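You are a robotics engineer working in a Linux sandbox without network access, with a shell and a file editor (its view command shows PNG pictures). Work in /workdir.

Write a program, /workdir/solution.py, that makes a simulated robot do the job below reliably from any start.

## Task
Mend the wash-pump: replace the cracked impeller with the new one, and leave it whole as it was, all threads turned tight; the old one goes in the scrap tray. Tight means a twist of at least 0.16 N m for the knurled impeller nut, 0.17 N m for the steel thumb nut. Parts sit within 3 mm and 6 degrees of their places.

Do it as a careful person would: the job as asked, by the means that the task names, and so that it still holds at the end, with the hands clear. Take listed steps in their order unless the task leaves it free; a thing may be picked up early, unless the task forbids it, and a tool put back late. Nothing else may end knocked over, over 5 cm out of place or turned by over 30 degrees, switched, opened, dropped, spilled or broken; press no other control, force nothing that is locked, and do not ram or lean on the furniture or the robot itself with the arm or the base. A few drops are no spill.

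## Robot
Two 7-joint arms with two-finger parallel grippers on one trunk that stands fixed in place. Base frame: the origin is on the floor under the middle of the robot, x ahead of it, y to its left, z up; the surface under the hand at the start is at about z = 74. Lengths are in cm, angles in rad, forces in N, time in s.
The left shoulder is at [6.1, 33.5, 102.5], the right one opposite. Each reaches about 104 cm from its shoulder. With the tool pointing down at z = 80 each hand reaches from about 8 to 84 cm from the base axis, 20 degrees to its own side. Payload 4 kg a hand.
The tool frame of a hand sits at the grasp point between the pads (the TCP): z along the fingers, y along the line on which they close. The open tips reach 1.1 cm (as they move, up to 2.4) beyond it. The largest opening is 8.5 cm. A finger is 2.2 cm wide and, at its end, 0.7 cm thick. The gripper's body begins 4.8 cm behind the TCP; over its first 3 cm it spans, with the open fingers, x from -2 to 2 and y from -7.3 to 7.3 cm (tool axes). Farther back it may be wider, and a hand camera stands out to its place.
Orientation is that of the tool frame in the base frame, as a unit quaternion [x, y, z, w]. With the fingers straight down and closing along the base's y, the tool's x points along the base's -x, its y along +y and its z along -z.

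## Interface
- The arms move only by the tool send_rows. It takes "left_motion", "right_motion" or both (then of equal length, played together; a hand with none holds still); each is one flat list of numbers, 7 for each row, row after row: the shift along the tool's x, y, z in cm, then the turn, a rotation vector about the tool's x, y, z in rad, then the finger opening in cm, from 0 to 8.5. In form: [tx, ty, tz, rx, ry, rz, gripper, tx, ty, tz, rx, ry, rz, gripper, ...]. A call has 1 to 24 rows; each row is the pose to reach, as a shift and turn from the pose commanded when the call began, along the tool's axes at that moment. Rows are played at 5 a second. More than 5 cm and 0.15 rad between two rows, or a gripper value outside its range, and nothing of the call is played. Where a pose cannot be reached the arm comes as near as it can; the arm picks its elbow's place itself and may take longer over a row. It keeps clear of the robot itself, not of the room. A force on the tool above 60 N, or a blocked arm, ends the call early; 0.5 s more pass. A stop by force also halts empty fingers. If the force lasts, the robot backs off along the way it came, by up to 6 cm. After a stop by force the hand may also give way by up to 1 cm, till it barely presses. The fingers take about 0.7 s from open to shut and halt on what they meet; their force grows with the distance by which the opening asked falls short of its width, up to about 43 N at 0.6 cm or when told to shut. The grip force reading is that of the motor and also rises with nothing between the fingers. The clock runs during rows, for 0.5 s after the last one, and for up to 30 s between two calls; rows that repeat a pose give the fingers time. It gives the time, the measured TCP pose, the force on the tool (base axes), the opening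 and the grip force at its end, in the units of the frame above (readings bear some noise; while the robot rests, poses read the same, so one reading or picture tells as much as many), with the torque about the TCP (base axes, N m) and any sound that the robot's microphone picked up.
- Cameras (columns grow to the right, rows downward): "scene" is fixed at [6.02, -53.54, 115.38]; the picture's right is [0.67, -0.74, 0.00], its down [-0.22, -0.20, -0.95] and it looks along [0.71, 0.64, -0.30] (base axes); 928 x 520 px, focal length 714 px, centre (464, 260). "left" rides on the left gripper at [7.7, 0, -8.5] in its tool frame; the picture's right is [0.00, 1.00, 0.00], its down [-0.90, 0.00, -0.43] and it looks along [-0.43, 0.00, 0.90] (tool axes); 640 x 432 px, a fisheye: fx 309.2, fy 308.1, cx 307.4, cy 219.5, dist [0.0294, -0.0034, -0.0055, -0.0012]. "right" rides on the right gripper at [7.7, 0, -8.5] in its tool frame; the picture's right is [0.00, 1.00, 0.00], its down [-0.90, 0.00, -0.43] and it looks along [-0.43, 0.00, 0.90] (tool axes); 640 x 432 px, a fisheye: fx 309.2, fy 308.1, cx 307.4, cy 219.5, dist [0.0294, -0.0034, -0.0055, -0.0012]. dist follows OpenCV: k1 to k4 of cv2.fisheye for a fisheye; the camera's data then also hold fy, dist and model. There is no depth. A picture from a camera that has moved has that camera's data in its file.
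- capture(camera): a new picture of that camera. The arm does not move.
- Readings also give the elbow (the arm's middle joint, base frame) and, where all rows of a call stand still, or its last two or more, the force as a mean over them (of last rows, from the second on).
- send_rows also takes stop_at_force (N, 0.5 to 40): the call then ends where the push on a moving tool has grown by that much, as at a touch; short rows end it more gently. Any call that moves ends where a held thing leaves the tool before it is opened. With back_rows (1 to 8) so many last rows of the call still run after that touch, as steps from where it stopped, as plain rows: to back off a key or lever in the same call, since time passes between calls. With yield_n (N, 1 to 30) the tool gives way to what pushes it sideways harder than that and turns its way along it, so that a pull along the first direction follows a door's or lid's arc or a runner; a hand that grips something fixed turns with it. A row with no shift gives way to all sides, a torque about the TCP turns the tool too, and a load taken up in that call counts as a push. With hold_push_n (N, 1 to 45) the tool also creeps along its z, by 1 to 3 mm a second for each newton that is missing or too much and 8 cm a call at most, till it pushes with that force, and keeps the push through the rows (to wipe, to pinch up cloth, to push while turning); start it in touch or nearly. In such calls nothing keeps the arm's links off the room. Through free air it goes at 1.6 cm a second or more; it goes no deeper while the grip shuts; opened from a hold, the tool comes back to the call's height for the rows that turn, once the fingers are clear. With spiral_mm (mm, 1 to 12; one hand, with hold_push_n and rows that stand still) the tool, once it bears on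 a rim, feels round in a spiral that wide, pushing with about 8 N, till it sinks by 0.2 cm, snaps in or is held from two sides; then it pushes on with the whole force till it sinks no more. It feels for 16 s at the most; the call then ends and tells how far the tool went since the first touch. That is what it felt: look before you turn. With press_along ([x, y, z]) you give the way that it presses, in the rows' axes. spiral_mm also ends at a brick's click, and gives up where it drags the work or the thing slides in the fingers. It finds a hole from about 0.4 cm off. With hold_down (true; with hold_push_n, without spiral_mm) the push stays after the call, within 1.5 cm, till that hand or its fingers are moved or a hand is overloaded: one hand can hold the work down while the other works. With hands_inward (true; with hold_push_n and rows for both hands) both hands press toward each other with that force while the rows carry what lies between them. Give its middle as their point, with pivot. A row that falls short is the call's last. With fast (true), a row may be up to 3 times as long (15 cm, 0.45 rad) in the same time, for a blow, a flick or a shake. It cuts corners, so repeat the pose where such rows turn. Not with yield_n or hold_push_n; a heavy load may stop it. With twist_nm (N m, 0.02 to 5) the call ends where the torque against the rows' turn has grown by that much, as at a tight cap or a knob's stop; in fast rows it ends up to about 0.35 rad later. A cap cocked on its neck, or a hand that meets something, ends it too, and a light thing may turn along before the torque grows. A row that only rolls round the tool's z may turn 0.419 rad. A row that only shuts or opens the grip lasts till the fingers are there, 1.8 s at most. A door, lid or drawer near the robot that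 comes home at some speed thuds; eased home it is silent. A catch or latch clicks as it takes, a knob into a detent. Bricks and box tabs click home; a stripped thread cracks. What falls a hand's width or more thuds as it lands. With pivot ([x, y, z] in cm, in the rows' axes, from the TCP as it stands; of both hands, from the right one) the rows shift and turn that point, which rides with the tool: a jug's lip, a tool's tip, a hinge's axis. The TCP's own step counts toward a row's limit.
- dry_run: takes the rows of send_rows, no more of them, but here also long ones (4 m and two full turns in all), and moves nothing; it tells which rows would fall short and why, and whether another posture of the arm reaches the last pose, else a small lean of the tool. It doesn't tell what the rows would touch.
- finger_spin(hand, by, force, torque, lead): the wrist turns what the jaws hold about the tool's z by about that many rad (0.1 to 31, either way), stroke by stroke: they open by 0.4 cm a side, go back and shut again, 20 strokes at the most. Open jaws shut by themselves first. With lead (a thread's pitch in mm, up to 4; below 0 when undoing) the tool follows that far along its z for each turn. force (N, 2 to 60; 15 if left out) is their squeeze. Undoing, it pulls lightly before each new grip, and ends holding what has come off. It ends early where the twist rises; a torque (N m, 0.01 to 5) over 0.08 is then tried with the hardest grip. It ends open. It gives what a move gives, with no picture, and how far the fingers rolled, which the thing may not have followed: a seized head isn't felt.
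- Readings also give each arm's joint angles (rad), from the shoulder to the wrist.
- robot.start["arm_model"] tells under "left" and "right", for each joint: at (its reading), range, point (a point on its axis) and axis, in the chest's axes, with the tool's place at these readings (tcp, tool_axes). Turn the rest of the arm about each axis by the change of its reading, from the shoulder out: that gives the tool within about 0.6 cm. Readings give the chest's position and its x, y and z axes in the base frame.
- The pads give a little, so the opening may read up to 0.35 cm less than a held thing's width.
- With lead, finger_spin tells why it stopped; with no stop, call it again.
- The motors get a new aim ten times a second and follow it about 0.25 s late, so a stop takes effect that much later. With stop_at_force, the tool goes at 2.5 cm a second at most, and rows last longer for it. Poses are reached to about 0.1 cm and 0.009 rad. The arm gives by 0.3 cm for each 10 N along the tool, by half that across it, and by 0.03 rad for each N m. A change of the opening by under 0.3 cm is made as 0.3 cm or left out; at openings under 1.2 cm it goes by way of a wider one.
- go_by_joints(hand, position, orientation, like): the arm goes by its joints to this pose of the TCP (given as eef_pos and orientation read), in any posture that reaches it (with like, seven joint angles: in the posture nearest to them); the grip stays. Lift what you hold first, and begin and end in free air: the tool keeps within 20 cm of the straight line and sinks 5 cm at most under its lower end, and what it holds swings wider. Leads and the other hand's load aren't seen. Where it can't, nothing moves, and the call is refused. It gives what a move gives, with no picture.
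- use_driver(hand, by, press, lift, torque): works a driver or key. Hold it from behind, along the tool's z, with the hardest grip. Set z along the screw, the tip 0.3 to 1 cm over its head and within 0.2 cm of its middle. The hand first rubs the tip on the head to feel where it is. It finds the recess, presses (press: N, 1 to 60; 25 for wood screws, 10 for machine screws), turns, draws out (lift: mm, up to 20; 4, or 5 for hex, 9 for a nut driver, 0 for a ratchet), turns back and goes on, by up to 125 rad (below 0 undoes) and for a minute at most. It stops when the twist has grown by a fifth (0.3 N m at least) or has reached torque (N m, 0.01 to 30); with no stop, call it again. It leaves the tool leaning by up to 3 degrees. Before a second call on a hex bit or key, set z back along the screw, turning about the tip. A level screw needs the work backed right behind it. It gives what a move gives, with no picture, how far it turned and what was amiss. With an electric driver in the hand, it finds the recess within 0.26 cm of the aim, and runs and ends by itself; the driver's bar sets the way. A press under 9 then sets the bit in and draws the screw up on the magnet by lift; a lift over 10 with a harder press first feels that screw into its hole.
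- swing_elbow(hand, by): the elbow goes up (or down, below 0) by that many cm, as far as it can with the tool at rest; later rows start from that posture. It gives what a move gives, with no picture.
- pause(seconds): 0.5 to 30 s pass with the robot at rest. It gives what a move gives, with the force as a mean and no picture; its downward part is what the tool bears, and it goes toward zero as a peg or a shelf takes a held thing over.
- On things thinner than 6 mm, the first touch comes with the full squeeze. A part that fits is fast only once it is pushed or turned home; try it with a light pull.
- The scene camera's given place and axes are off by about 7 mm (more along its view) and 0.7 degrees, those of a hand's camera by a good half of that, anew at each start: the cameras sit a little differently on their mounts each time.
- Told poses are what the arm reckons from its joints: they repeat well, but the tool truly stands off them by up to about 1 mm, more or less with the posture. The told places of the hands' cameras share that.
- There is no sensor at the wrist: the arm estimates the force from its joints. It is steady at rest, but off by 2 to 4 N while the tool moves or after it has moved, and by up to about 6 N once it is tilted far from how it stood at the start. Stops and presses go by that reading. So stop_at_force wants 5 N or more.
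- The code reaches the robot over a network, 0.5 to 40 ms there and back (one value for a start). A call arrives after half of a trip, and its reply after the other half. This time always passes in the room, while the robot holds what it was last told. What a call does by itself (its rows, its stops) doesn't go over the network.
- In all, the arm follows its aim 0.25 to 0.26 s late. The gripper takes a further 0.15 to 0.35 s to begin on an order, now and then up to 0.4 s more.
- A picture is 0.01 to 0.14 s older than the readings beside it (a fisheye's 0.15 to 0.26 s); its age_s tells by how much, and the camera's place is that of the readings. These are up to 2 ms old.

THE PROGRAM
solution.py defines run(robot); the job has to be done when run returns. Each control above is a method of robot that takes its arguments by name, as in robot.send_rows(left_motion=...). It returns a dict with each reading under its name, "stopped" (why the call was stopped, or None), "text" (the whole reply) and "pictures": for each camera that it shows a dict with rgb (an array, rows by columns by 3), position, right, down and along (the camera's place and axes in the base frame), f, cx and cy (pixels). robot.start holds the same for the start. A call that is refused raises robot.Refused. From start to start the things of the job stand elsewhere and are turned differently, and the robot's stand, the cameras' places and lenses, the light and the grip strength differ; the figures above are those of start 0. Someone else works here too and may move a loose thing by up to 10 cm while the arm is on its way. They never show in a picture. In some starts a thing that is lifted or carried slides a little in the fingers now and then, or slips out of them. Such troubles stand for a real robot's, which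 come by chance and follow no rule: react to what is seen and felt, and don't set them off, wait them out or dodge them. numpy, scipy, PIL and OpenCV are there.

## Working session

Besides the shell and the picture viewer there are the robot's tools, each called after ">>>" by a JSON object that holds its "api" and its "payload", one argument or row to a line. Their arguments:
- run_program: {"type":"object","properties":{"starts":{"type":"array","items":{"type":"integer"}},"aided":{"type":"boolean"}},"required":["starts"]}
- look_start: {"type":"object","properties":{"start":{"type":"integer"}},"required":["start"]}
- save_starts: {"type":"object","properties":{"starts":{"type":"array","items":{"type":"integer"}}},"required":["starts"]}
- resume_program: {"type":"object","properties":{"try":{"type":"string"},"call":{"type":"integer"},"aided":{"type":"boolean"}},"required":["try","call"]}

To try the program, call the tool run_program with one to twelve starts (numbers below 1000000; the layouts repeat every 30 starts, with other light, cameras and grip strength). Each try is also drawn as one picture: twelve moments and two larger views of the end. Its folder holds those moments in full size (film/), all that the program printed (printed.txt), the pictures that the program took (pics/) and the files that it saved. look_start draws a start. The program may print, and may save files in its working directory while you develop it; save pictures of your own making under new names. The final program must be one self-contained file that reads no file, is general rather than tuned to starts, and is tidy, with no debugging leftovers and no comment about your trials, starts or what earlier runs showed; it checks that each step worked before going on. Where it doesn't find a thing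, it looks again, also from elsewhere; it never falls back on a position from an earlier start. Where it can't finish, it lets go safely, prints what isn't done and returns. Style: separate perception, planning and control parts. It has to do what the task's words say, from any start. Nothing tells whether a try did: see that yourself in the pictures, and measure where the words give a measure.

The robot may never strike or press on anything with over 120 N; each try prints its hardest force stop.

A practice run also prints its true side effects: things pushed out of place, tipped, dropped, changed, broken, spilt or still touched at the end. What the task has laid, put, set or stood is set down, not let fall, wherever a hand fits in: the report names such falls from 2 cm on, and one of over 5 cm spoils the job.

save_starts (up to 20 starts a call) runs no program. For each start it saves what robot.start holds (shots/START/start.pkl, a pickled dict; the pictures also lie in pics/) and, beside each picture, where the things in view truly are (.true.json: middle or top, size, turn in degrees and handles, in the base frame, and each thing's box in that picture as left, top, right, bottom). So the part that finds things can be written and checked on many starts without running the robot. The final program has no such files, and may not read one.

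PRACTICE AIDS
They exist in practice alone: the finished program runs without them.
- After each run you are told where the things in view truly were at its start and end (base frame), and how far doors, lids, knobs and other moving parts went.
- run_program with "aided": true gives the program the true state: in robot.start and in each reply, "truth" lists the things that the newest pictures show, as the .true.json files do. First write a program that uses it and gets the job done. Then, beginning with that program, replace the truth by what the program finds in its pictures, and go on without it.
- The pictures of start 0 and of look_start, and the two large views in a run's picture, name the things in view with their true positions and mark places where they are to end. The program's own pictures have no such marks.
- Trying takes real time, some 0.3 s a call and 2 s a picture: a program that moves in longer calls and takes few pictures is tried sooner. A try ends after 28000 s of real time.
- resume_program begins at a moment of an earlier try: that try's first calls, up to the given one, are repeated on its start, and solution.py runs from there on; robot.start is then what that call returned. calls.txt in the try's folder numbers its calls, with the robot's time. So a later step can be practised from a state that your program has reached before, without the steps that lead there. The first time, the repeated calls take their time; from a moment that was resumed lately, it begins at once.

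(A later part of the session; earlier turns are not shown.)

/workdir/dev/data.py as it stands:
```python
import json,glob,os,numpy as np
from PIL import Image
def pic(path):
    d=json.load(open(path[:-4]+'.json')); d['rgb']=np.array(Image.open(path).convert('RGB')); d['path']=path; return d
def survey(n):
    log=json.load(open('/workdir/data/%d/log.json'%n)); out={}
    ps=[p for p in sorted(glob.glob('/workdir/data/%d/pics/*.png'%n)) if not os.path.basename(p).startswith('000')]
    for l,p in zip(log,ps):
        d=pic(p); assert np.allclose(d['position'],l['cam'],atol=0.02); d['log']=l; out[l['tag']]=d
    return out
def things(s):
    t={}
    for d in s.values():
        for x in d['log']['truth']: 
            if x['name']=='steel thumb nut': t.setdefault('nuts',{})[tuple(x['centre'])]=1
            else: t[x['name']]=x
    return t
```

```bash
cd /workdir; cat src/p5_plan.py; cat dev/lib.py; cat dev/t_plan.py
```

```text
# ----------------------------------------------------------------------------
# Planning: reach, clearance, and where things are put down
# ----------------------------------------------------------------------------

WRIST_BACK = 31.0           # from the TCP to the wrist
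ARM_LENGTH = 72.5           # from the shoulder to the wrist, not quite stretched
PUMP_REACH = 62.5           # the pump's shaft stands no farther from the shoulder while it is worked on
PART_REACH = 69.5
FINGERTIP = 2.33
HAND_RADIUS = 11.5


class Stance:
    """The tool's orientation: straight down, rolled to yaw, then leant by a level rotation vector."""

    def __init__(self, yaw, lean=(0.0, 0.0, 0.0)):
        self.yaw = yaw
        self.lean = np.array(lean, float)

    @property
    def axes(self):
        return rotation(self.lean) @ rotation(UP * self.yaw) @ np.diag([-1.0, 1.0, -1.0])

    @property
    def slant(self):
        return float(np.linalg.norm(self.lean))

    def turned(self, angle):
        return Stance(self.yaw + angle, rotation(UP * angle) @ self.lean)

    def toward(self, other, share):
        return Stance(self.yaw + (other.yaw - self.yaw) * share, self.lean + (other.lean - self.lean) * share)

    def reaches(self, point):
        return np.linalg.norm(point - WRIST_BACK * self.axes[:, 2] - SHOULDER) <= ARM_LENGTH

    def reaching(self, point):
        """This stance, leant outward as far as it takes to reach the point."""
        stance = self
        for slant in np.arange(0.0, 1.2, 0.02):
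            if stance.reaches(point):
                break
            stance = Stance(self.yaw, np.cross(heading(bearing(point - SHOULDER)), UP) * slant)
        return stance


def hand_spheres(opening):
    """The hand as points (tool frame) with the radius that each keeps clear above itself."""
    half = [(0.0, opening / 2 + 0.4, finger_reach(opening), 1.2), (0.0, opening / 2 + 1.6, -1.5, 1.6),
            (0.0, 5.2, -4.0, 2.2)]
    return np.array(half + [(x, -y, z, r) for x, y, z, r in half] + [(0, 0, -4.8, 4.2), (7.7, 0, -6.0, 3.5)])


def clearance(tcp, stance, opening, obstacles):
    """The least level gap between the hand and the obstacles (x, y, radius, top) that rise to it."""
    spheres = hand_spheres(opening)
    places = Pose(tcp, stance.axes).to_world(spheres[:, :3])
    gaps = np.linalg.norm(places[:, None, :2] - obstacles[:, :2], axis=2) - spheres[:, 3:] - obstacles[:, 2]
    lowest = places[:, 2:] - spheres[:, 3:] * math.sin(stance.slant)
    return np.where(lowest < obstacles[:, 3] + 0.4, gaps, 99.0).min()


def grasp_point(part_pose, kind, stance):
    """Where the TCP goes to take the part."""
    tips = kind.grip - FINGERTIP + 1.1 * math.sin(stance.slant)
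    return part_pose.to_world(UP * tips) - FINGERTIP * stance.axes[:, 2]


class Bench:
    """What stands where."""

    def __init__(self):
        self.thumb_nuts = [Part(THUMB_NUT, STUD_CIRCLE * heading(angle) + UP * 10.2, name=f"thumb nut {number}")
                           for number, angle in enumerate(STUD_ANGLES, 1)]
        self.cover = Part(COVER, UP * 9.6)
        self.ring = Part(RING, UP * 7.6)
        self.impeller_nut = Part(IMPELLER_NUT, UP * 10.5)
        self.collar = Part(COLLAR, UP * 9.7)
        self.old_impeller = Part(IMPELLER, UP * 7.9, name="cracked impeller")
        self.new_impeller = Part(IMPELLER, UP * 7.9, fitted=False, name="new impeller")
        self.kept = [*self.thumb_nuts, self.cover, self.ring, self.impeller_nut, self.collar]
        self.parts = [*self.kept, self.old_impeller, self.new_impeller]
        self.pump = None
        self.tray = None
        self.table = None

    @property
    def closed(self):
        return self.cover.fitted and all(nut.fitted for nut in self.thumb_nuts)

    def pump_shape(self):
        """The pump as it is now. Parts that have play on it only hide things."""
        shape = body_shape()
        for part in self.parts:
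            if part.fitted:
                firm = part.kind.pitch > 0 or (part is self.cover and self.closed)
                shape.add(part.kind.shape, part.seat, edges=firm)
        return shape

    def seat_of(self, part):
        return self.pump.carrying(Pose.upright(part.seat))

    def loose(self, but=None):
        return [part for part in self.parts if part.pose is not None and part is not but]

    def obstacles(self, but=None, pump=True, clutter=True):
        """Upright cylinders (x, y, radius, top) round all that stands on the table."""
        things = []
        for part in self.loose(but):
            x, y, z = part.pose.origin
            things += [(x, y, part.kind.radius, z + min(part.kind.height, 2.1)),
                       (x, y, min(part.kind.radius, 3.0), z + part.kind.height)]
        if self.tray is not None:
            things += [(*self.tray.to_world([x, y, 0])[:2], 3.3, TABLE + TRAY_HEIGHT)
                       for x in (-3.4, 0, 3.4) for y in (-2.4, 2.4)]
        if pump and self.pump is not None:
            drums = [(0.83 * x, 0.85 * y, 1.7, 0.8) for x, y in PLATE_CORNERS]
            drums += [(0, 0, 8.2, 0.8), (0, 0, 7.2, PIN_TOP), (0, 0, 3.0, 14.8 if self.cover.fitted else 0)]
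            for x, y, radius, top in drums:
                place = self.pump.to_world([x, y, top])
                things.append((place[0], place[1], radius, place[2]))
        if clutter and self.table is not None:
            things += [(x, y, 1.0, TABLE + 27) for x, y, _ in self.table.clutter]
        return np.array(things + [(0, 0, 0, TABLE)])

    def highest_along(self, start, end, radius, but=None, pump=True):
        """The top of the tallest thing that comes within radius of the way."""
        things = self.obstacles(but, pump, clutter=False)
        way = np.linspace(start[:2], end[:2], 30)
        gaps = np.linalg.norm(way[:, None] - things[:, :2], axis=2).min(0) - things[:, 2]
        return max([TABLE, *things[gaps < radius, 3]])

    def could_stand(self, part, view, place):
        """Whether the view could show the part on the table at this place."""
        if self.table.to_edge[cell_of(place)] == 0 or self.table.to_clutter[cell_of(place)] == 0:
            return False
        if any(flat_distance(place, other.pose.origin) < min(other.kind.radius, 3.3) + 0.5
               for other in self.loose(part)):
            return False
        top = self.pump.to_own(place + UP * part.kind.height)
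        return not self.pump_shape().hidden(top[None], self.pump.to_own(view.camera().origin))[0]

    def choose_berth(self, part, pump, berths, spoilt=()):
        """The free place nearest to the pump where the hand can put the part down and take it again."""
        radius = part.kind.radius
        from_pump = np.linalg.norm(GRID - pump.origin, axis=2)
        fits = (self.table.to_edge > min(radius + 2.0, 7.0)) & (self.table.to_clutter > max(radius + 2.0, 7.0))
        fits &= cells_near(SHOULDER, PART_REACH) & (from_pump > max(12.5, radius + 8.5))
        fits &= distance_to_box(pump, PLATE_CORNERS[2]) > radius + 1.5
        fits &= distance_to_box(self.tray, TRAY_CORNER) > max(radius + 1.5, 4.0)
        for other in self.parts:
            place = berths.get(other) if other.pose is None else other.pose.origin
            if other is not part and place is not None:
                fits &= ~cells_near(place, radius + other.kind.radius + 2.5)
        for place in spoilt:
            fits &= ~cells_near(place, radius + 4.0)
        if not fits.any():
            return None
        cost = from_pump - np.minimum(self.table.to_edge, radius + 4.0)
        return GRID[fits][np.argmin(cost[fits])]

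    def lay_out(self, pump):
        """A berth for each part that comes off, or None if they do not all find one."""
        berths = {}
        for part in sorted(self.kept, key=lambda part: -part.kind.radius):
            berths[part] = self.choose_berth(part, pump, berths)
            if berths[part] is None:
                return None
        return berths

    def work_places(self, slack):
        """The cells where the pump can stand to be worked on."""
        fits = cells_near(SHOULDER, PUMP_REACH + slack) & (self.table.to_edge > 8.0 - slack)
        fits &= self.table.to_clutter > 14.0 - slack
        fits &= distance_to_box(self.tray, TRAY_CORNER) > PUMP_RADIUS + 1.0 - slack
        if self.new_impeller.pose is not None:
            fits &= ~cells_near(self.new_impeller.pose.origin, 14.0 - slack)
        elif self.pump.tilt > 0:
            raised_side = self.pump.origin - 5.5 * heading(bearing(self.pump.axes[:, 2]))
            fits &= ~cells_near(raised_side, 15.0 - slack)
        return fits

    def pump_stands_well(self):
        return (self.pump.tilt == 0 and self.work_places(1.2)[cell_of(self.pump.origin)]
                and self.lay_out(self.pump) is not None)

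    def choose_work_place(self):
        """The nearest pose for the pump that leaves room for all its parts, if possible with some to spare."""
        places = sorted(GRID[::3, ::3][self.work_places(0.0)[::3, ::3]],
                        key=lambda place: flat_distance(place, self.pump.origin))
        for spare in (1.5, 0.0):
            for place in places:
                if all(self.lay_out(Pose.upright(place + [0, shift, 0], self.pump.yaw)) for shift in {-spare, 0, spare}):
                    return Pose.upright(place, self.pump.yaw)
        return None
import sys,glob,time,math
sys.path.insert(0,'/workdir/dev')
from data import *
import cv2
for f in sorted(glob.glob('/workdir/src/p[0-5]*.py')): exec(compile(open(f).read(),f,'exec'))
def overlay(view,items,scale=3,crop=None,mask=True,rad=None):
    im=(view.rgb*255).astype('u1').copy()
    if mask: im[view.clear<0.5]=(im[view.clear<0.5]*0.6+[0,0,80]).astype('u1')
    im=cv2.resize(im,None,fx=scale,fy=scale,interpolation=cv2.INTER_CUBIC); allp=[]
    for shape,pose in items:
        m=Match(view,shape,pose,2); w=m.weights(1.8); allp+=list(m.pixels)
        for p,x in zip(m.pixels,w):
            cv2.circle(im,tuple(int(round(c)) for c in (p+0.5)*scale-0.5),1,(0,255,0) if x>0.4 else (255,0,255),-1)
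    if rad and allp:
        a=np.array(allp); c=((a.min(0)+a.max(0))/2).astype(int); c=np.clip(c,rad,[640-rad,432-rad]); crop=(c[0]-rad,c[1]-rad,c[0]+rad,c[1]+rad)
    if crop: im=im[crop[1]*scale:crop[3]*scale,crop[0]*scale:crop[2]*scale]
    return im
def sheet(ims,cols,out='/workdir/my/a.png',labels=None):
    h=max(i.shape[0] for i in ims); w=max(i.shape[1] for i in ims); W=np.zeros((h*((len(ims)+cols-1)//cols),w*cols,3),'u1')
    for k,i in enumerate(ims):
        i=np.ascontiguousarray(i if i.ndim==3 else np.dstack([i]*3))
        if labels: cv2.putText(i,str(labels[k]),(3,14),0,0.5,(255,255,0),1)
        W[k//cols*h:k//cols*h+i.shape[0],k%cols*w:k%cols*w+i.shape[1]]=i
    Image.fromarray(W).save(out)
def true_pump(s):
    t=things(s); n=np.array(list(t['nuts']))[:3]; c=n.mean(0); z=np.cross(n[1]-n[0],n[2]-n[0]); z/=np.linalg.norm(z)*np.sign(z[2])
    x=c-n[0]; x-=z*(x@z); x/=np.linalg.norm(x)
    want=heading(math.radians(t['pump cover']['yaw']+270))
    x=max([(c-k)/np.linalg.norm(c-k) for k in n],key=lambda v:v@want); x-=z*(x@z); x/=np.linalg.norm(x)
    return Pose(c-10.9*z,np.array([x,np.cross(z,x),z]).T)
class Frozen:
    """keeps sample counts the same while sizes are varied"""
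    def __init__(s): s.rec=[]; s.play=None
    def __call__(s,x,*a):
        if s.play is None: s.rec.append(_round(x)); return s.rec[-1]
        return s.play.pop(0)
_round=round
def bundle(build,G,keys,sets,reaches,sig=0.3,verbose=True):
    """sets: list of dict(views,pose,freedom,cal)"""
    global round
    for reach in reaches:
        fr=Frozen(); round=fr; base=build(G); var=[]
        for k in keys:
            fr.play=list(fr.rec); var.append(build({**G,k:G[k]+1e-3}))
        round=_round
        K=len(keys); N=np.eye(K)/sig**2; b=np.zeros(K); back=[]
        for S in sets:
            m=S['views'][0].mount; spread=np.concatenate([S['freedom'],Mount.SPREAD*S['cal']]); free=np.flatnonzero(spread); F=len(free)
            A=np.zeros((F+K,F+K)); r=np.zeros(F+K); A[:F,:F]=np.diag(1/spread[free]**2); r[:F]=-np.concatenate([np.zeros(6),m.error])[free]/spread[free]**2
            for v in S['views']:
                pose=S['pose']; eye=pose.to_own(v.camera().origin); M=Match(v,base,pose,reach)
                if not len(M.points): continue
                o=base.outline(eye); idx=np.flatnonzero(~base.hidden(o,eye)); idx=idx[v.shows(v.project(pose.to_world(o[idx]))[None])[0]]
                J=[M.shift(pose.nudged(p[:6]),m.error+p[6:])*1e3 for p in np.eye(12)[free]*1e-3]
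                for sh in var:
                    d=sh.outline(eye)[idx]-o[idx]; d[np.abs(d).max(1)>0.01]=0
                    J.append(((v.project(pose.to_world(o[idx]+d))-M.pixels)*M.normals).sum(1)*1e3)
                J=np.array(J); W=J*M.weights(0.6*reach); A+=W@J.T; r+=W@M.offsets
            Ai=np.linalg.inv(A[:F,:F]); N+=A[F:,F:]-A[F:,:F]@Ai@A[:F,F:]; b+=r[F:]-A[F:,:F]@Ai@r[:F]; back.append((Ai,A[:F,F:],r[:F],free))
        dg=np.linalg.solve(N,b) if K else np.zeros(0)
        for k,d in zip(keys,dg): G[k]+=d
        for S,(Ai,B,r,free) in zip(sets,back):
            st=np.zeros(12); st[free]=Ai@(r-B@dg); S['pose']=S['pose'].nudged(st[:6]); m=S['views'][0].mount; m.error=m.error+st[6:]
    if verbose: print({k:_round(float(G[k]),3) for k in keys})
FLAT=[n for n in range(30) if n not in (0,3,6,7,8,18,19,20,22,27,29)]
exec(open('/workdir/dev/lib.py').read())
ims=[]
for n in range(30):
    s=survey(n); m=Mount(); t0=time.time(); b=Bench(); b.pump=resting(true_pump(s)); T=things(s)
    vs=[View(s[t],8.5,m) for t in ('s1','s2','c0','c1','c2','c3')]
    fit_shape(vs[2:],b.pump_shape(),b.pump,FREE*[1,1,0,1,1,1],(12,8,6,4,3,2,2),True)
    trs=[find_tray(v) for v in vs]; e=' '.join('-' if t is None else '%.1f'%flat_distance(t.origin,T['scrap']['top']) for t in trs)
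    b.tray=[t for t in trs if t is not None][0]
    b.table=TableMap(vs,b.pump.origin,[(b.pump.origin,13),(b.tray.origin,10)])
    imp=[find_part(v,IMPELLER,Pose.upright(at_height(b.pump.origin+[0,-12,0],74)),26,lambda v,p:b.could_stand(b.new_impeller,v,p)) for v in vs[:6]]
    ei=' '.join('-' if t is None else '%.2f%s'%(q,'' if 'new impeller' in T and flat_distance(t.origin,T['new impeller']['centre'])<1.5 else 'x') for t,q in imp)
    best=max(imp,key=lambda f:f[1]); b.new_impeller.pose=best[0] if best[1]>0.6 else None
    t1=time.time()
    ok=b.pump_stands_well(); pl=b.pump if ok else b.choose_work_place()
    print(n,e,'|',ei,ok,None if pl is None else (pl.origin[:2].round(0),round(flat_distance(pl.origin,b.pump.origin))),'%.1f %.1f'%(t1-t0,time.time()-t1))
    im=(vs[0].sample(vs[0].rgb,vs[0].project(GRID))*255).astype('u1'); im2=(vs[1].sample(vs[1].rgb,vs[1].project(GRID))*255).astype('u1')
    if b.pump.origin[1]>-17: im=im2
    im[b.table.to_edge==0]//=3; im[b.table.to_clutter==0]=im[b.table.to_clutter==0]//2+np.uint8([0,0,120])
    c=lambda p,r,col:cv2.circle(im,(int((p[1]+78)/CELL),int((p[0]-38)/CELL)),int(r/CELL),col,1)
    if pl is not None:
        c(pl.origin,7.2,(0,255,0))
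        for p,q in b.lay_out(pl).items(): c(q,p.kind.radius,(0,0,255))
    if 'new impeller' in T: c(T['new impeller']['centre'],2.2,(255,0,255))
    ims.append(im[::-1,::-1])
sheet(ims,6,labels=range(30))
```

```bash
cd /workdir; cat dev/base.py; cat dev/s1.py; cat dev/data.py
```

```text
import math, os, json, pickle, time
import numpy as np
import cv2
from scipy.spatial.transform import Rotation as Rot

def Rz(a): return Rot.from_rotvec([0,0,a]).as_matrix()
def Ry(a): return Rot.from_rotvec([0,a,0]).as_matrix()
def Rx(a): return Rot.from_rotvec([a,0,0]).as_matrix()
DOWN=np.diag([-1.,1.,-1.])
def down(yaw=0.,pitch=0.): return Rz(yaw)@Ry(pitch)@DOWN
def tip(o): return 1.05+math.sqrt(5.72**2-(o/2-0.57)**2)-4.38
T0=time.time()
def brief(r):
    return ' | '.join(l for l in r['text'].split('\n') if not l.startswith(('left','chest','right','t:')))
def truth(r,name): return [t for t in r['truth'] if t['name']==name]
SH={'wash pump motor':'motor','steel thumb nut':'tn','knurled impeller nut':'knut','diffuser ring':'ring','pump cover':'cover'}
def tr(r,*names):
    return ' '.join('%s%s%d/%d'%(SH.get(t['name'],t['name']),t['centre'],t.get('yaw',0),t.get('tilt',0)) for t in r['truth'] if 'centre' in t and 'mailer' not in t['name'] and any(n in t['name'] for n in names))
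class Arm:
    def __init__(s,robot,hand,st):
        s.r=robot; s.h=hand; s.st=st; s.open=min(8.5,st['last'][hand+'_opening'])
        s.cp=s.p; s.cR=s.R; s.yaw=math.atan2(-s.R[0,1],s.R[1,1])
        if s.yaw>0.5: s.yaw-=2*math.pi
    @property
    def last(s): return s.st['last']
    @property
    def p(s): return np.array(s.last[s.h+'_eef_pos'],float)
    @property
    def R(s): return Rot.from_quat(s.last[s.h+'_orientation']).as_matrix()
    @property
    def F(s): return np.array(s.last[s.h+'_wrist_force'],float)
    def show(s,tag='',*names):
        l=s.last;h=s.h
        print(tag,'t',l['t'],'(%d)'%(time.time()-T0),'p',l[h+'_eef_pos'],'yaw %.3f'%s.yaw,'F',l[h+'_wrist_force'],'M',l[h+'_moment'],'op',l[h+'_opening'],'gf',l[h+'_grip_force'],'q7',l[h+'_joint angles'][6],brief(l)[:150],tr(l,*names),flush=True)
    def after(s,r,dyaw,resync):
        s.st['last']=r
        y=math.atan2(-s.R[0,1],s.R[1,1]); e=s.yaw+dyaw*(0.5 if r['stopped'] else 1)
        s.yaw=y+2*math.pi*round((e-y)/(2*math.pi))
        if resync: s.cp=s.p; s.cR=s.R
    def rows(s,rows,**k):
        r=s.r.send_rows(**{s.h+'_motion':[float(x) for row in rows for x in row]},**k)
        s.open=rows[-1][6]; l=np.array(rows[-1],float)
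        s.cp=s.cp+s.cR@l[:3]; s.cR=s.cR@Rot.from_rotvec(l[3:6]).as_matrix()
        s.after(r,-l[5],bool(r['stopped']) or 'hold_push_n' in k or 'yield_n' in k)
        return r
    def call(s,name,**k):
        r=getattr(s.r,name)(**k); s.after(r,0,name!='pause'); return r
    def move(s,p=None,yaw=None,o=None,lean=None,step=4.0,**k):
        p=s.cp.copy() if p is None else np.array(p,float); o=s.open if o is None else o
        y0=math.atan2(-s.cR[0,1],s.cR[1,1]); y0+=2*math.pi*round((s.yaw-y0)/2/math.pi)
        yaw=y0 if yaw is None else yaw
        l0=Rot.from_matrix(s.cR@down(y0).T).as_rotvec(); l1=np.zeros(3) if lean is None else np.array(lean,float)
        p0=s.cp.copy()
        n=max(1,math.ceil(np.linalg.norm(p-p0)/step),math.ceil((abs(yaw-y0)+np.linalg.norm(l1-l0))/0.14))
        poses=[(p0+(p-p0)*i/n, Rot.from_rotvec(l0+(l1-l0)*i/n).as_matrix()@down(y0+(yaw-y0)*i/n)) for i in range(1,n+1)]
        for j in range(0,n,20):
            r=s.rows([list(s.cR.T@(q-s.cp))+list(Rot.from_matrix(s.cR.T@R).as_rotvec())+[o] for q,R in poses[j:j+20]],**k)
            if r['stopped']: break
        return r
    def fine(s,p,n=2):
        for _ in range(n):
            e=np.array(p)-s.p
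            if np.linalg.norm(e)<0.04: break
            s.rows([list(s.cR.T@e)+[0,0,0,s.open]])
    def grip(s,o):
        return s.rows([[0,0,0,0,0,0,o]])
    def up(s,d,**k):
        n=max(1,math.ceil(abs(d)/k.pop('step',2.0)))
        return s.rows([list(s.cR.T@[0,0,d*i/n])+[0,0,0,s.open] for i in range(1,n+1)],**k)
    def pic(s):
        r=s.r.capture(camera=s.h); return r
    def roll(s,a,o,dz=0,**k):
        n=math.ceil(abs(a)/0.418)
        rows=[[0,0,0,0,0,0,o]] if o!=s.open else []
        if dz: rows.append([0,0,dz,0,0,0,o])
        return s.rows(rows+[[0,0,dz,0,0,a*i/n,o] for i in range(1,n+1)],**k)
def run(robot):
    st={'last':robot.start}
    A=Arm(robot,'right',st); L=Arm(robot,'left',st)
    q7=robot.start['right_joint angles'][6]
    A.yaw+=2*math.pi*round((q7-2.5-A.yaw)/2/math.pi)
    log=[]
    def pic(X,tag):
        X.rows([[0,0,0,0,0,0,X.open]]); r=X.pic(); p=r['pictures'][X.h]
        log.append(dict(tag=tag,hand=X.h,cam=[float(x) for x in p['position']],pos=X.last[X.h+'_eef_pos'],quat=X.last[X.h+'_orientation'],o=X.last[X.h+'_opening'],q=X.last[X.h+'_joint angles'],truth=r['truth']))
        json.dump(log,open('log.json','w'))
        return r
    L.move([45,32,110],L.yaw); pic(L,'left')
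    A.move([56,-32,106],-0.15 if A.yaw>-3 else -6.0); A.move(yaw=-0.15); pic(A,'s1')
    A.move([56,-2,106],-0.0); r=pic(A,'s2')
    c=np.array(truth(robot.start,'pump cover')[0]['centre'])
    sh=np.array([6.1,-33.5]); d=c[:2]-sh; n=np.linalg.norm(d); q=sh+d*min(1,65/n)
    az=math.atan2(d[1],d[0])
    for k,yaw in enumerate((az-0.4,az-1.8,az-3.3,az-4.9)):
        A.move([q[0],q[1],97-k*0.7],yaw); r=pic(A,'c%d'%k)
    imp=truth(r,'new impeller') or truth(robot.start,'new impeller')
    if imp:
        m=np.array(imp[0]['centre']); d=m[:2]-sh; n=np.linalg.norm(d); q=sh+d*min(1,67/n)
        A.move([q[0],q[1],96],-1.57); pic(A,'imp')
import json,glob,os,numpy as np
from PIL import Image
def pic(path):
    d=json.load(open(path[:-4]+'.json')); d['rgb']=np.array(Image.open(path).convert('RGB')); d['path']=path; return d
def survey(n):
    log=json.load(open('/workdir/data/%d/log.json'%n)); out={}
    ps=[p for p in sorted(glob.glob('/workdir/data/%d/pics/*.png'%n)) if not os.path.basename(p).startswith('000')]
    for l,p in zip(log,ps):
        d=pic(p); assert np.allclose(d['position'],l['cam'],atol=0.02); d['log']=l; out[l['tag']]=d
    return out
def things(s):
    t={}
    for d in s.values():
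        for x in d['log']['truth']: 
            if x['name']=='steel thumb nut': t.setdefault('nuts',{})[tuple(x['centre'])]=1
            else: t[x['name']]=x
    return t
```

```bash
cd /workdir; cat dev/e6.py; echo ------; cat dev/e7.py; ls runs/008_start1 runs/009_start1; tail -c 2500 runs/009_start1/printed.txt
```

```text
def cen(r,name,i=0): return np.array(truth(r,name)[i]['centre'])
def unscrew(A,n,z,w,name,sign=-1,N=8,S=5.4):
    y0=-5.3 if sign<0 else 0.1
    A.move([n[0],n[1],96],y0,w+0.9); A.move([n[0],n[1],z+2]); A.fine([n[0],n[1],z+2]); A.pic()
    A.move([n[0],n[1],z],stop_at_force=10); A.show('at',name,'motor')
    for k in range(N):
        A.roll(sign*S,w-0.55); A.show('spin',name,'motor')
        if k==N-1: break
        A.roll(-sign*S,w+0.9,-0.085)
    A.up(0.5,stop_at_force=8); A.show('pull',name,'motor')
    A.up(1.5,stop_at_force=8); A.show('pull',name,'motor'); A.pic()
    A.up(96-A.cp[2])
def park(A,xy,z,yaw,o):
    A.move([xy[0],xy[1],A.cp[2]],yaw); A.move([xy[0],xy[1],z+1]); A.move([xy[0],xy[1],z-0.5],stop_at_force=6,step=0.2); A.show('down')
    A.grip(o); A.up(4); r=A.pic(); print(tr(r,'')); A.up(96-A.cp[2],step=4)

def run(robot):
    st={'last':robot.start}
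    A=Arm(robot,'right',st)
    c=np.array([60.12,-15.5,82.6]); py=math.radians(-83)
    def at(xy,z,yaw=None,o=None):
        A.move([xy[0],xy[1],max(A.cp[2],z)],yaw,o); A.move([xy[0],xy[1],z]); A.fine([xy[0],xy[1],z])
    def touch(xy,z,tag,*n,f=6):
        A.move([A.cp[0],A.cp[1],z],stop_at_force=f,step=0.15); A.show(tag,*n)
    at(c,89.5,-5.0,3.3); A.pic()
    A.roll(-0.8,3.3,twist_nm=0.1); A.show('free twist'); A.roll(1.1,3.3,twist_nm=0.1); A.show('free twist')
    at(c,87.05,-5.3)
    A.grip(1.75); A.call('pause',seconds=0.5); A.show('grip','knurl')
    for k in range(4):
        A.roll(-0.1,1.75); A.show('loosen','knurl','motor','cracked')
    A.roll(-5.0,1.75,twist_nm=0.4); A.show('spin','knurl','motor','cracked')
    z0=A.cp[2]
    for k in range(10):
        A.roll(5.4,3.3,-0.085); A.roll(-5.4,1.75); A.show('spin','knurl','cracked')
        if k>=3:
            A.up(0.4); A.show('pull','knurl')
            if A.p[2]-A.cp[2]>-0.12 and cen(A.last,'knurled impeller nut')[2]>85.15+0.086*(k+2)+0.15: break
            A.up(-0.4)
    A.up(2.0,stop_at_force=8); A.show('off','knurl'); A.pic(); A.up(3)
    pk=[c[0]+10,c[1]+9]; park(A,pk,76.5,-math.pi/2,3.3)
    at(c,89,0); A.pic()
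    at(c,86.15); A.grip(1.5); A.show('collar','collar'); A.pic(); A.up(3,stop_at_force=8); A.show('off','collar'); A.pic(); A.up(3)
    pc=[c[0]+13,c[1]+4]; park(A,pc,76.4,-math.pi/2,3.3)
    at(c,89,0,2.4); A.pic(); at(c,86.3); A.pic(); touch(c,84.0,'vanes','cracked'); A.up(0.2); A.grip(0.8); A.show('hub','cracked'); A.pic()
    A.up(4.5,stop_at_force=15,step=0.5); A.show('off','cracked'); A.pic(); A.up(3)
    park(A,[c[0]+2,c[1]-24],77.3,0,2.4)
    at(c,88,0,6); A.pic(); at(c+[3,0,0],88,0); A.pic(); at(c+[-5,0,0],88,-math.pi/2); A.pic()
    n=[60.4,-30.4]
    A.up(5); at(n,80,0,2.4); A.pic(); touch(n,76,'vanes','new'); A.up(0.2); A.grip(0.8); A.show('hub','new'); zg=A.p[2]-74; A.pic()
    A.move([n[0],n[1],94]); at(c,86.4+zg,0); A.pic(); A.show('over','new')
    touch(c,81.5+zg,'on','new'); A.pic()
    A.grip(2.4); A.show('let go','new'); A.up(6); A.pic(); A.show('','new')
    A.up(3); at(pc,80,-math.pi/2,3.3); r=A.pic(); at(cen(r,'thrust collar'),76.45); A.grip(1.5); A.show('collar','collar'); zg=A.p[2]-74
    A.move([pc[0],pc[1],94]); at(c,86.4+zg,0); A.pic(); A.show('over','collar')
    touch(c,83.3+zg,'on','collar'); A.grip(3.3); A.show('let go','collar','new'); A.up(6); A.pic()
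    at(pk,80,-math.pi/2,3.3); r=A.pic(); at(cen(r,'knurled impeller nut'),76.55); A.grip(1.75); A.show('knut','knurl'); zg=A.p[2]-74
    A.move([pk[0],pk[1],94]); at(c,86.4+zg,0.1); A.pic(); A.show('over','knurl')
    touch(c,84.3+zg,'on','knurl'); A.pic()
    for k in range(10):
        r=A.roll(5.4,1.75,twist_nm=0.15); A.show('screw','knurl')
        if r['stopped']: break
        A.roll(-5.4,3.3,0.085)
    for k in range(5):
        A.roll(0.08,1.75); A.call('pause',seconds=0.5); A.show('tighten','knurl','motor')
    A.grip(3.3); A.call('pause',seconds=0.5); A.show('open','knurl')
------
def cen(r,name,i=0): return np.array(truth(r,name)[i]['centre'])
def unscrew(A,n,z,w,name,sign=-1,N=8,S=5.4):
    y0=-5.3 if sign<0 else 0.1
    A.move([n[0],n[1],96],y0,w+0.9); A.move([n[0],n[1],z+2]); A.fine([n[0],n[1],z+2]); A.pic()
    A.move([n[0],n[1],z],stop_at_force=10); A.show('at',name,'motor')
    for k in range(N):
        A.roll(sign*S,w-0.55); A.show('spin',name,'motor')
        if k==N-1: break
        A.roll(-sign*S,w+0.9,-0.085)
    A.up(0.5,stop_at_force=8); A.show('pull',name,'motor')
    A.up(1.5,stop_at_force=8); A.show('pull',name,'motor'); A.pic()
    A.up(96-A.cp[2])
def park(A,xy,z,yaw,o):
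    A.move([xy[0],xy[1],A.cp[2]],yaw); A.move([xy[0],xy[1],z+1]); A.move([xy[0],xy[1],z-0.5],stop_at_force=6,step=0.2); A.show('down')
    A.grip(o); A.up(4); r=A.pic(); print(tr(r,'')); A.up(96-A.cp[2],step=4)

def run(robot):
    st={'last':robot.start}
    A=Arm(robot,'right',st)
    c=np.array([60.12,-15.5,82.6]); py=math.radians(-83)
    def at(xy,z,yaw=None,o=None):
        A.move([xy[0],xy[1],max(A.cp[2],z)],yaw,o); A.move([xy[0],xy[1],z]); A.fine([xy[0],xy[1],z])
    def touch(xy,z,tag,*n,f=6):
        A.move([A.cp[0],A.cp[1],z],stop_at_force=f,step=0.15); A.show(tag,*n)
    def tol(c,z0,z1,name,offs):
        for dx,dy in offs:
            at([c[0]+dx,c[1]+dy],z0); A.show('try %s %s'%(dx,dy),name)
            touch(c,z1,'   ->',name,f=7)
            A.move([A.cp[0],A.cp[1],z0])
    pk=[c[0]+10,c[1]+9]; pc=[c[0]+13,c[1]+4]
    A.move([68,-11.5,91],-math.pi/2,3.3); A.move([71,-11.5,84]); at(pc,80); r=A.pic(); at(cen(r,'thrust collar'),76.45); A.grip(1.5); A.show('collar','collar'); zg=A.p[2]-74
    A.move([pc[0],pc[1],84]); A.move([70,-11.5,90]); at(c,86.3+zg,0); A.pic(); A.show('over','collar')
    tol(c,86.2+zg,85.2+zg,'collar',[(0.15,0),(0,0.25)])
    at(c,86.2+zg)
    touch(c,83.3+zg,'on','collar'); A.grip(3.3); A.show('let go','collar','new'); A.up(5); A.pic()
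    at(pk,80,-math.pi/2,3.3); r=A.pic(); at(cen(r,'knurled impeller nut'),76.55); A.grip(1.75); A.show('knut','knurl'); zg=A.p[2]-74
    A.move([pk[0],pk[1],90]); at(c,86.4+zg,0.1); A.pic(); A.show('over','knurl')
    tol(c,86.2+zg,84.8+zg,'knurl',[(0.15,0),(0,0.25)])
    at(c+[0.25,0,0],86.1+zg)
    A.rows([[0,0,0,0,0,0,1.75]]*3,hold_push_n=8,spiral_mm=4); A.show('spiral','knurl'); print(A.last['text'][-400:])
    A.fine([c[0],c[1],A.p[2]])
    for k in range(6):
        r=A.roll(5.4,1.75); A.show('screw','knurl')
        A.roll(-5.4,3.3,0.107)
    for k in range(12):
        A.roll(0.4,1.75); A.show('creep','knurl','motor')
    A.grip(3.3); A.show('open','knurl'); A.roll(-4.8,3.3)
    for k in range(12):
        A.roll(0.4,1.75); A.show('creep','knurl','motor')
    A.grip(3.3); A.show('open','knurl'); A.roll(-4.8,3.3)
    for o in (2.2,2.0,1.75,1.4,0):
        A.roll(0.3,o);A.show('slip %s'%o,'knurl','motor'); A.roll(0.2,o); A.show('slip %s'%o,'knurl','motor'); A.grip(3.3); A.show('open','knurl')
runs/008_start1:
calls.txt
film
film.png
pics
printed.txt
solution.py

runs/009_start1:
calls.txt
film
film.png
pics
printed.txt
solution.py
p [59.59, -15.74, 86.54] yaw -0.394 F [-1.7, 0.8, 0.3] M [-0.04, -0.02, 0.05] op 3.2 gf 0.1 q7 1.943 stopped in row 1 (right hand): the held thing left the tool; the commanded pose is now the measured one motor[59.9, -15.7, 80.0]-83/0 knut[59.9, -15.7, 85.1]-160/0
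open t 828.2 (660) p [59.57, -15.76, 86.56] yaw -0.394 F [-1.2, 0.6, -0.2] M [-0.06, -0.07, 0.04] op 3.28 gf 0.0 q7 1.943  knut[59.9, -15.7, 85.1]-160/0
slip 2.0 t 830.1 (663) p [59.59, -15.44, 86.54] yaw -0.688 F [1.4, 3.9, 0.4] M [0.03, 0.06, 0.0] op 2.36 gf 16.6 q7 1.765  motor[59.9, -15.7, 80.0]-83/0 knut[59.9, -15.7, 85.1]-160/0
slip 2.0 t 831.5 (668) p [59.61, -15.37, 86.55] yaw -0.889 F [1.7, 4.4, -0.9] M [0.17, -0.17, -0.04] op 2.28 gf 19.5 q7 1.59  motor[59.9, -15.7, 80.0]-83/0 knut[59.9, -15.7, 85.1]-160/0
open t 833.1 (673) p [59.61, -15.36, 86.55] yaw -0.889 F [-0.8, -0.8, -1.0] M [0.09, -0.11, -0.09] op 3.28 gf 0.0 q7 1.588  knut[59.9, -15.7, 85.1]-160/0
slip 1.75 t 834.6 (676) p [59.71, -15.31, 86.54] yaw -1.184 F [3.5, 6.0, -0.1] M [0.1, 0.13, 0.27] op 2.28 gf 21.1 q7 1.431  motor[59.9, -15.7, 80.0]-83/0 knut[59.9, -15.7, 85.1]-175/0
slip 1.75 t 835.3 (679) p [59.81, -15.45, 86.54] yaw -1.381 F [4.3, 2.6, -1.3] M [0.12, 0.0, 0.25] op 2.36 gf 23.6 q7 1.262  motor[59.9, -15.7, 80.0]-83/0 knut[59.9, -15.7, 85.1]-176/0
open t 836.9 (681) p [59.81, -15.45, 86.55] yaw -1.381 F [-0.1, -0.5, -1.4] M [0.09, 0.11, -0.03] op 3.35 gf 0.1 q7 1.262  knut[59.9, -15.7, 85.1]-176/0
slip 1.4 t 839.0 (685) p [59.86, -15.6, 86.55] yaw -1.694 F [4.9, 2.7, -0.8] M [-0.01, 0.09, 0.11] op 2.32 gf 41.8 q7 1.086  motor[59.9, -15.7, 80.0]-83/0 knut[59.9, -15.7, 85.1]-176/0
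slip 1.4 t 839.7 (688) p [59.83, -15.73, 86.55] yaw -1.880 F [2.9, 1.2, 0.8] M [-0.05, 0.17, 0.2] op 2.28 gf 40.5 q7 0.93  motor[59.9, -15.7, 80.0]-83/0 knut[59.9, -15.7, 85.1]-177/0
open t 841.2 (692) p [59.83, -15.73, 86.55] yaw -1.882 F [0.3, 0.5, -0.6] M [-0.1, 0.29, 0.03] op 3.28 gf 0.0 q7 0.927  knut[59.9, -15.7, 85.1]-177/0
slip 0 t 842.8 (695) p [59.72, -15.83, 86.56] yaw -2.181 F [3.2, -0.5, 0.0] M [0.06, 0.16, 0.44] op 2.36 gf 42.8 q7 0.77  motor[59.9, -15.7, 80.0]-83/0 knut[59.9, -15.7, 85.1]-177/0
slip 0 t 843.5 (697) p [59.65, -15.83, 86.56] yaw -2.394 F [1.3, -1.8, -0.8] M [-0.15, 0.23, 0.09] op 2.32 gf 42.5 q7 0.583  motor[59.9, -15.7, 80.0]-83/0 knut[59.9, -15.7, 85.1]-177/0
open t 844.7 (700) p [59.6, -15.71, 86.56] yaw -2.394 F [-0.7, -0.7, 0.1] M [0.05, 0.06, -0.01] op 3.28 gf 0.2 q7 0.579  knut[59.9, -15.7, 85.1]-177/0
```

View /workdir/start0/pics/000_scene.png

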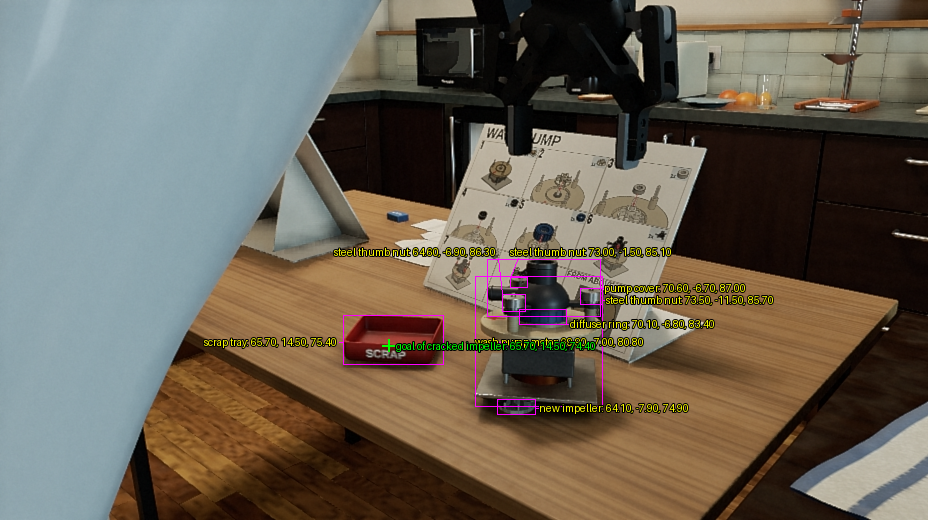

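```bash
cd /workdir; cut -c1-250 runs/007_start1/printed.txt | head -70; cat dev/e5.py | tail -32
```

```text
at t 249.2 (525) p [57.7, -20.8, 86.63] yaw -5.302 F [0.4, 0.1, -0.6] M [-0.01, 0.23, 0.18] op 3.48 gf 0.1 q7 -2.374  motor[60.2, -15.5, 80.0]-83/0 tn[56.1, -1.5, 74.7]114/0 tn[61.2, -1.6, 74.7]113/0 tn[57.8, -20.8, 84.9]-83/0
spin t 255.4 (548) p [57.75, -20.8, 86.83] yaw 0.098 F [-0.6, 0.2, 2.7] M [0.07, 0.18, 0.0] op 2.4 gf 18.5 q7 2.285  motor[60.2, -15.5, 80.0]-83/0 tn[56.1, -1.5, 74.7]114/0 tn[61.2, -1.6, 74.7]113/0 tn[57.8, -20.8, 85.0]-137/0
spin t 266.9 (580) p [57.72, -20.79, 86.86] yaw 0.102 F [-3.0, 2.4, 0.9] M [-0.08, -0.17, -0.07] op 2.48 gf 25.0 q7 2.334  motor[60.2, -15.5, 80.0]-83/0 tn[56.1, -1.5, 74.7]114/0 tn[61.2, -1.6, 74.7]113/0 tn[57.8, -20.8, 85.0]173/0
spin t 278.2 (608) p [57.67, -20.79, 86.97] yaw 0.102 F [-2.9, 1.0, 2.3] M [0.28, 0.32, 0.05] op 2.36 gf 18.7 q7 2.337  motor[60.2, -15.5, 80.0]-83/0 tn[56.1, -1.5, 74.7]114/0 tn[61.2, -1.6, 74.7]113/0 tn[57.8, -20.8, 85.1]114/0
spin t 289.9 (635) p [57.74, -20.79, 87.1] yaw 0.102 F [-1.1, 1.2, 2.3] M [-0.05, 0.0, 0.28] op 2.48 gf 24.8 q7 2.334  motor[60.2, -15.5, 80.0]-83/0 tn[56.1, -1.5, 74.7]114/0 tn[61.2, -1.6, 74.7]113/0 tn[57.8, -20.8, 85.2]65/0
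spin t 300.8 (662) p [57.69, -20.79, 87.15] yaw 0.104 F [-4.0, 1.4, 1.5] M [0.01, 0.01, 0.05] op 2.36 gf 18.7 q7 2.286  motor[60.2, -15.5, 80.0]-83/0 tn[56.1, -1.5, 74.7]114/0 tn[61.2, -1.6, 74.7]113/0 tn[57.8, -20.8, 85.3]7/0
spin t 311.7 (686) p [57.74, -20.79, 87.23] yaw 0.098 F [0.2, 0.6, 1.0] M [0.07, 0.23, 0.06] op 2.48 gf 25.2 q7 2.278  motor[60.2, -15.5, 80.0]-83/0 tn[56.1, -1.5, 74.7]114/0 tn[61.2, -1.6, 74.7]113/0 tn[57.8, -20.8, 85.4]-44/0
spin t 322.9 (714) p [57.69, -20.8, 87.36] yaw 0.104 F [-3.0, 1.9, 2.2] M [0.05, 0.23, 0.07] op 2.36 gf 19.0 q7 2.283  motor[60.2, -15.5, 80.0]-83/0 tn[56.1, -1.5, 74.7]114/0 tn[61.2, -1.6, 74.7]113/0 tn[57.8, -20.8, 85.5]-101/0
spin t 334.4 (742) p [57.75, -20.81, 87.33] yaw 0.098 F [-0.1, 0.3, 0.3] M [-0.06, 0.12, 0.17] op 2.48 gf 25.3 q7 2.313  motor[60.1, -15.5, 80.0]-83/0 tn[56.1, -1.5, 74.7]114/0 tn[61.2, -1.6, 74.7]113/0 tn[57.9, -20.8, 85.5]-151/0
pull t 335.2 (744) p [57.79, -20.83, 87.85] yaw 0.094 F [1.2, -0.3, -0.1] M [0.06, 0.32, 0.08] op 2.48 gf 24.8 q7 2.318  motor[60.1, -15.5, 80.0]-83/0 tn[56.1, -1.5, 74.7]114/0 tn[61.2, -1.6, 74.7]113/0 tn[57.9, -20.9, 86.0]-152/0
pull t 336.3 (746) p [57.75, -20.86, 89.42] yaw 0.096 F [-1.2, 0.9, -1.4] M [-0.12, -0.01, 0.07] op 2.48 gf 25.4 q7 2.332  motor[60.1, -15.5, 80.0]-83/0 tn[56.1, -1.5, 74.7]114/0 tn[61.2, -1.6, 74.7]113/0 tn[57.8, -20.9, 87.6]-152/0
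down t 344.6 (760) p [66.12, -1.49, 76.52] yaw -1.571 F [-0.6, -1.2, 0.7] M [0.23, -0.02, 0.16] op 2.48 gf 24.7 q7 0.782 stopped in row 8 (right hand): the force on the tool changed by as much as was asked; the commanded pose now lies on the row's li
motor[60.1, -15.5, 80.0]-83/0 new impeller[60.4, -30.4, 74.9]-86/0 ring[60.1, -15.5, 82.6]-83/0 cover[60.5, -15.5, 86.2]-83/0 tn[56.1, -1.5, 74.7]114/0 tn[61.2, -1.6, 74.7]113/0 tn[66.2, -1.6, 74.7]113/0 scrap tray[80.1, 12.3, 75.4]-73/0 wash pump le
cover t 356.0 (776) p [60.2, -15.43, 89.28] yaw 0.118 F [-0.3, -0.4, -0.7] M [0.16, 0.13, 0.03] op 3.6 gf 42.6 q7 2.375  
lift t 357.7 (780) p [60.2, -15.5, 92.33] yaw 0.118 F [-0.6, 0.0, -0.3] M [0.03, 0.01, 0.03] op 3.6 gf 42.3 q7 2.402  cover[60.5, -15.5, 89.2]-83/0
down t 365.2 (792) p [61.94, 7.18, 79.65] yaw 0.120 F [-0.6, -0.5, 0.1] M [-0.02, 0.07, 0.1] op 3.6 gf 42.6 q7 2.311 stopped in row 8 (right hand): the force on the tool changed by as much as was asked; the commanded pose now lies on the row's line, 
motor[60.1, -15.5, 80.0]-83/0 new impeller[60.4, -30.4, 74.9]-86/0 ring[60.1, -15.5, 82.6]-83/0 cover[62.3, 7.2, 76.6]-83/0 tn[56.1, -1.5, 74.7]114/0 tn[61.2, -1.6, 74.7]113/0 tn[66.2, -1.6, 74.7]113/0 scrap tray[80.1, 12.3, 75.4]-73/0 wash pump leaf
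[{'name': 'wash pump motor', 'centre': [60.1, -15.5, 80.0], 'size': [15.6, 14.4, 11.9], 'yaw': -83.0, 'tilt': 0, 'foot_top_z': [74.0, 85.9]}, {'name': 'new impeller', 'centre': [60.4, -30.4, 74.9], 'size': [4.4, 4.2, 1.8], 'yaw': -86.0, 'tilt': 0, 'f
ring t 381.7 (810) p [60.12, -15.48, 84.03] yaw -1.445 F [0.5, 0.7, 0.4] M [-0.07, 0.19, 0.16] op 6.0 gf 18.8 q7 0.904  
lift t 383.4 (813) p [60.11, -15.47, 87.04] yaw -1.445 F [0.3, -0.3, -1.9] M [0.12, 0.07, 0.07] op 6.0 gf 18.5 q7 0.927  motor[60.1, -15.5, 80.0]-83/0 new impeller[60.4, -30.4, 74.9]-86/0 thrust collar[60.1, -15.5, 84.1]-83/0 ring[60.1, -15.5, 85.6]-
down t 390.5 (825) p [69.21, -30.44, 76.44] yaw -1.445 F [0.6, 0.0, -0.4] M [0.0, 0.09, 0.09] op 6.0 gf 18.2 q7 1.241 stopped in row 8 (right hand): the force on the tool changed by as much as was asked; the commanded pose now lies on the row's line,
motor[60.1, -15.5, 80.0]-83/0 new impeller[60.4, -30.4, 74.9]-86/0 ring[69.1, -30.5, 75.0]-83/0 cover[62.3, 7.2, 76.6]-83/0 tn[56.1, -1.5, 74.7]114/0 tn[61.2, -1.6, 74.7]113/0 tn[66.2, -1.6, 74.7]113/0 wash pump leaflet[89.8, -26.4, 87.3]-101/0 scrap
[{'name': 'wash pump motor', 'centre': [60.1, -15.5, 80.0], 'size': [15.6, 14.4, 11.9], 'yaw': -83.0, 'tilt': 0, 'foot_top_z': [74.0, 85.9]}, {'name': 'new impeller', 'centre': [60.4, -30.4, 74.9], 'size': [4.4, 4.2, 1.8], 'yaw': -86.0, 'tilt': 0, 'f
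    for k in range(N):
        A.roll(sign*S,w-0.55); A.show('spin',name,'motor')
        if k==N-1: break
        A.roll(-sign*S,w+0.9,-0.085)
    A.up(0.5,stop_at_force=8); A.show('pull',name,'motor')
    A.up(1.5,stop_at_force=8); A.show('pull',name,'motor'); A.pic()
    A.up(96-A.cp[2])
def park(A,xy,z,yaw,o):
    A.move([xy[0],xy[1],A.cp[2]],yaw); A.move([xy[0],xy[1],z+1]); A.move([xy[0],xy[1],z-0.5],stop_at_force=6,step=0.2); A.show('down')
    A.grip(o); A.up(4); r=A.pic(); print(tr(r,'')); A.up(96-A.cp[2],step=4)

def run(robot):
    st={'last':robot.start}
    A=Arm(robot,'right',st)
    c=np.array([60.15,-15.5,82.6]); py=math.radians(-83)
    A.up(96-A.cp[2],step=4)
    unscrew(A,[57.8,-20.8],86.75,2.45,'thumb')
    park(A,[c[0]+6,c[1]+14],76.55,-math.pi/2,3.5)
    A.move([c[0],c[1],98],0); A.pic()
    yw=py+math.pi/2
    A.move([c[0],c[1],94],yw,5); A.pic(); A.move([c[0],c[1],89.3],stop_at_force=10); A.pic(); A.grip(2.5); A.show('cover')
    A.up(3,stop_at_force=15); A.show('lift','cover'); A.pic(); A.up(5); A.pic()
    park(A,[c[0]+2,c[1]+26],79.7,yw,5)
    for yy in (0,-1.57):
        A.move([c[0],c[1],93],yy,8.5); r=A.pic()
    print(r['truth'])
    A.move([c[0],c[1],93],yw-math.pi/2,7.2); A.move([c[0],c[1],84.0],stop_at_force=10); A.pic(); A.grip(5.5); A.show('ring')
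    A.up(3,stop_at_force=15); A.show('lift',''); A.pic(); A.up(9); A.pic()
    park(A,[c[0]+9,c[1]-15],76.4,yw-math.pi/2,7.2)
    for yy in (-3.14,-1.57,0):
        A.move([c[0],c[1],89],yy,8.5); r=A.pic()
    print(r['truth'])
```

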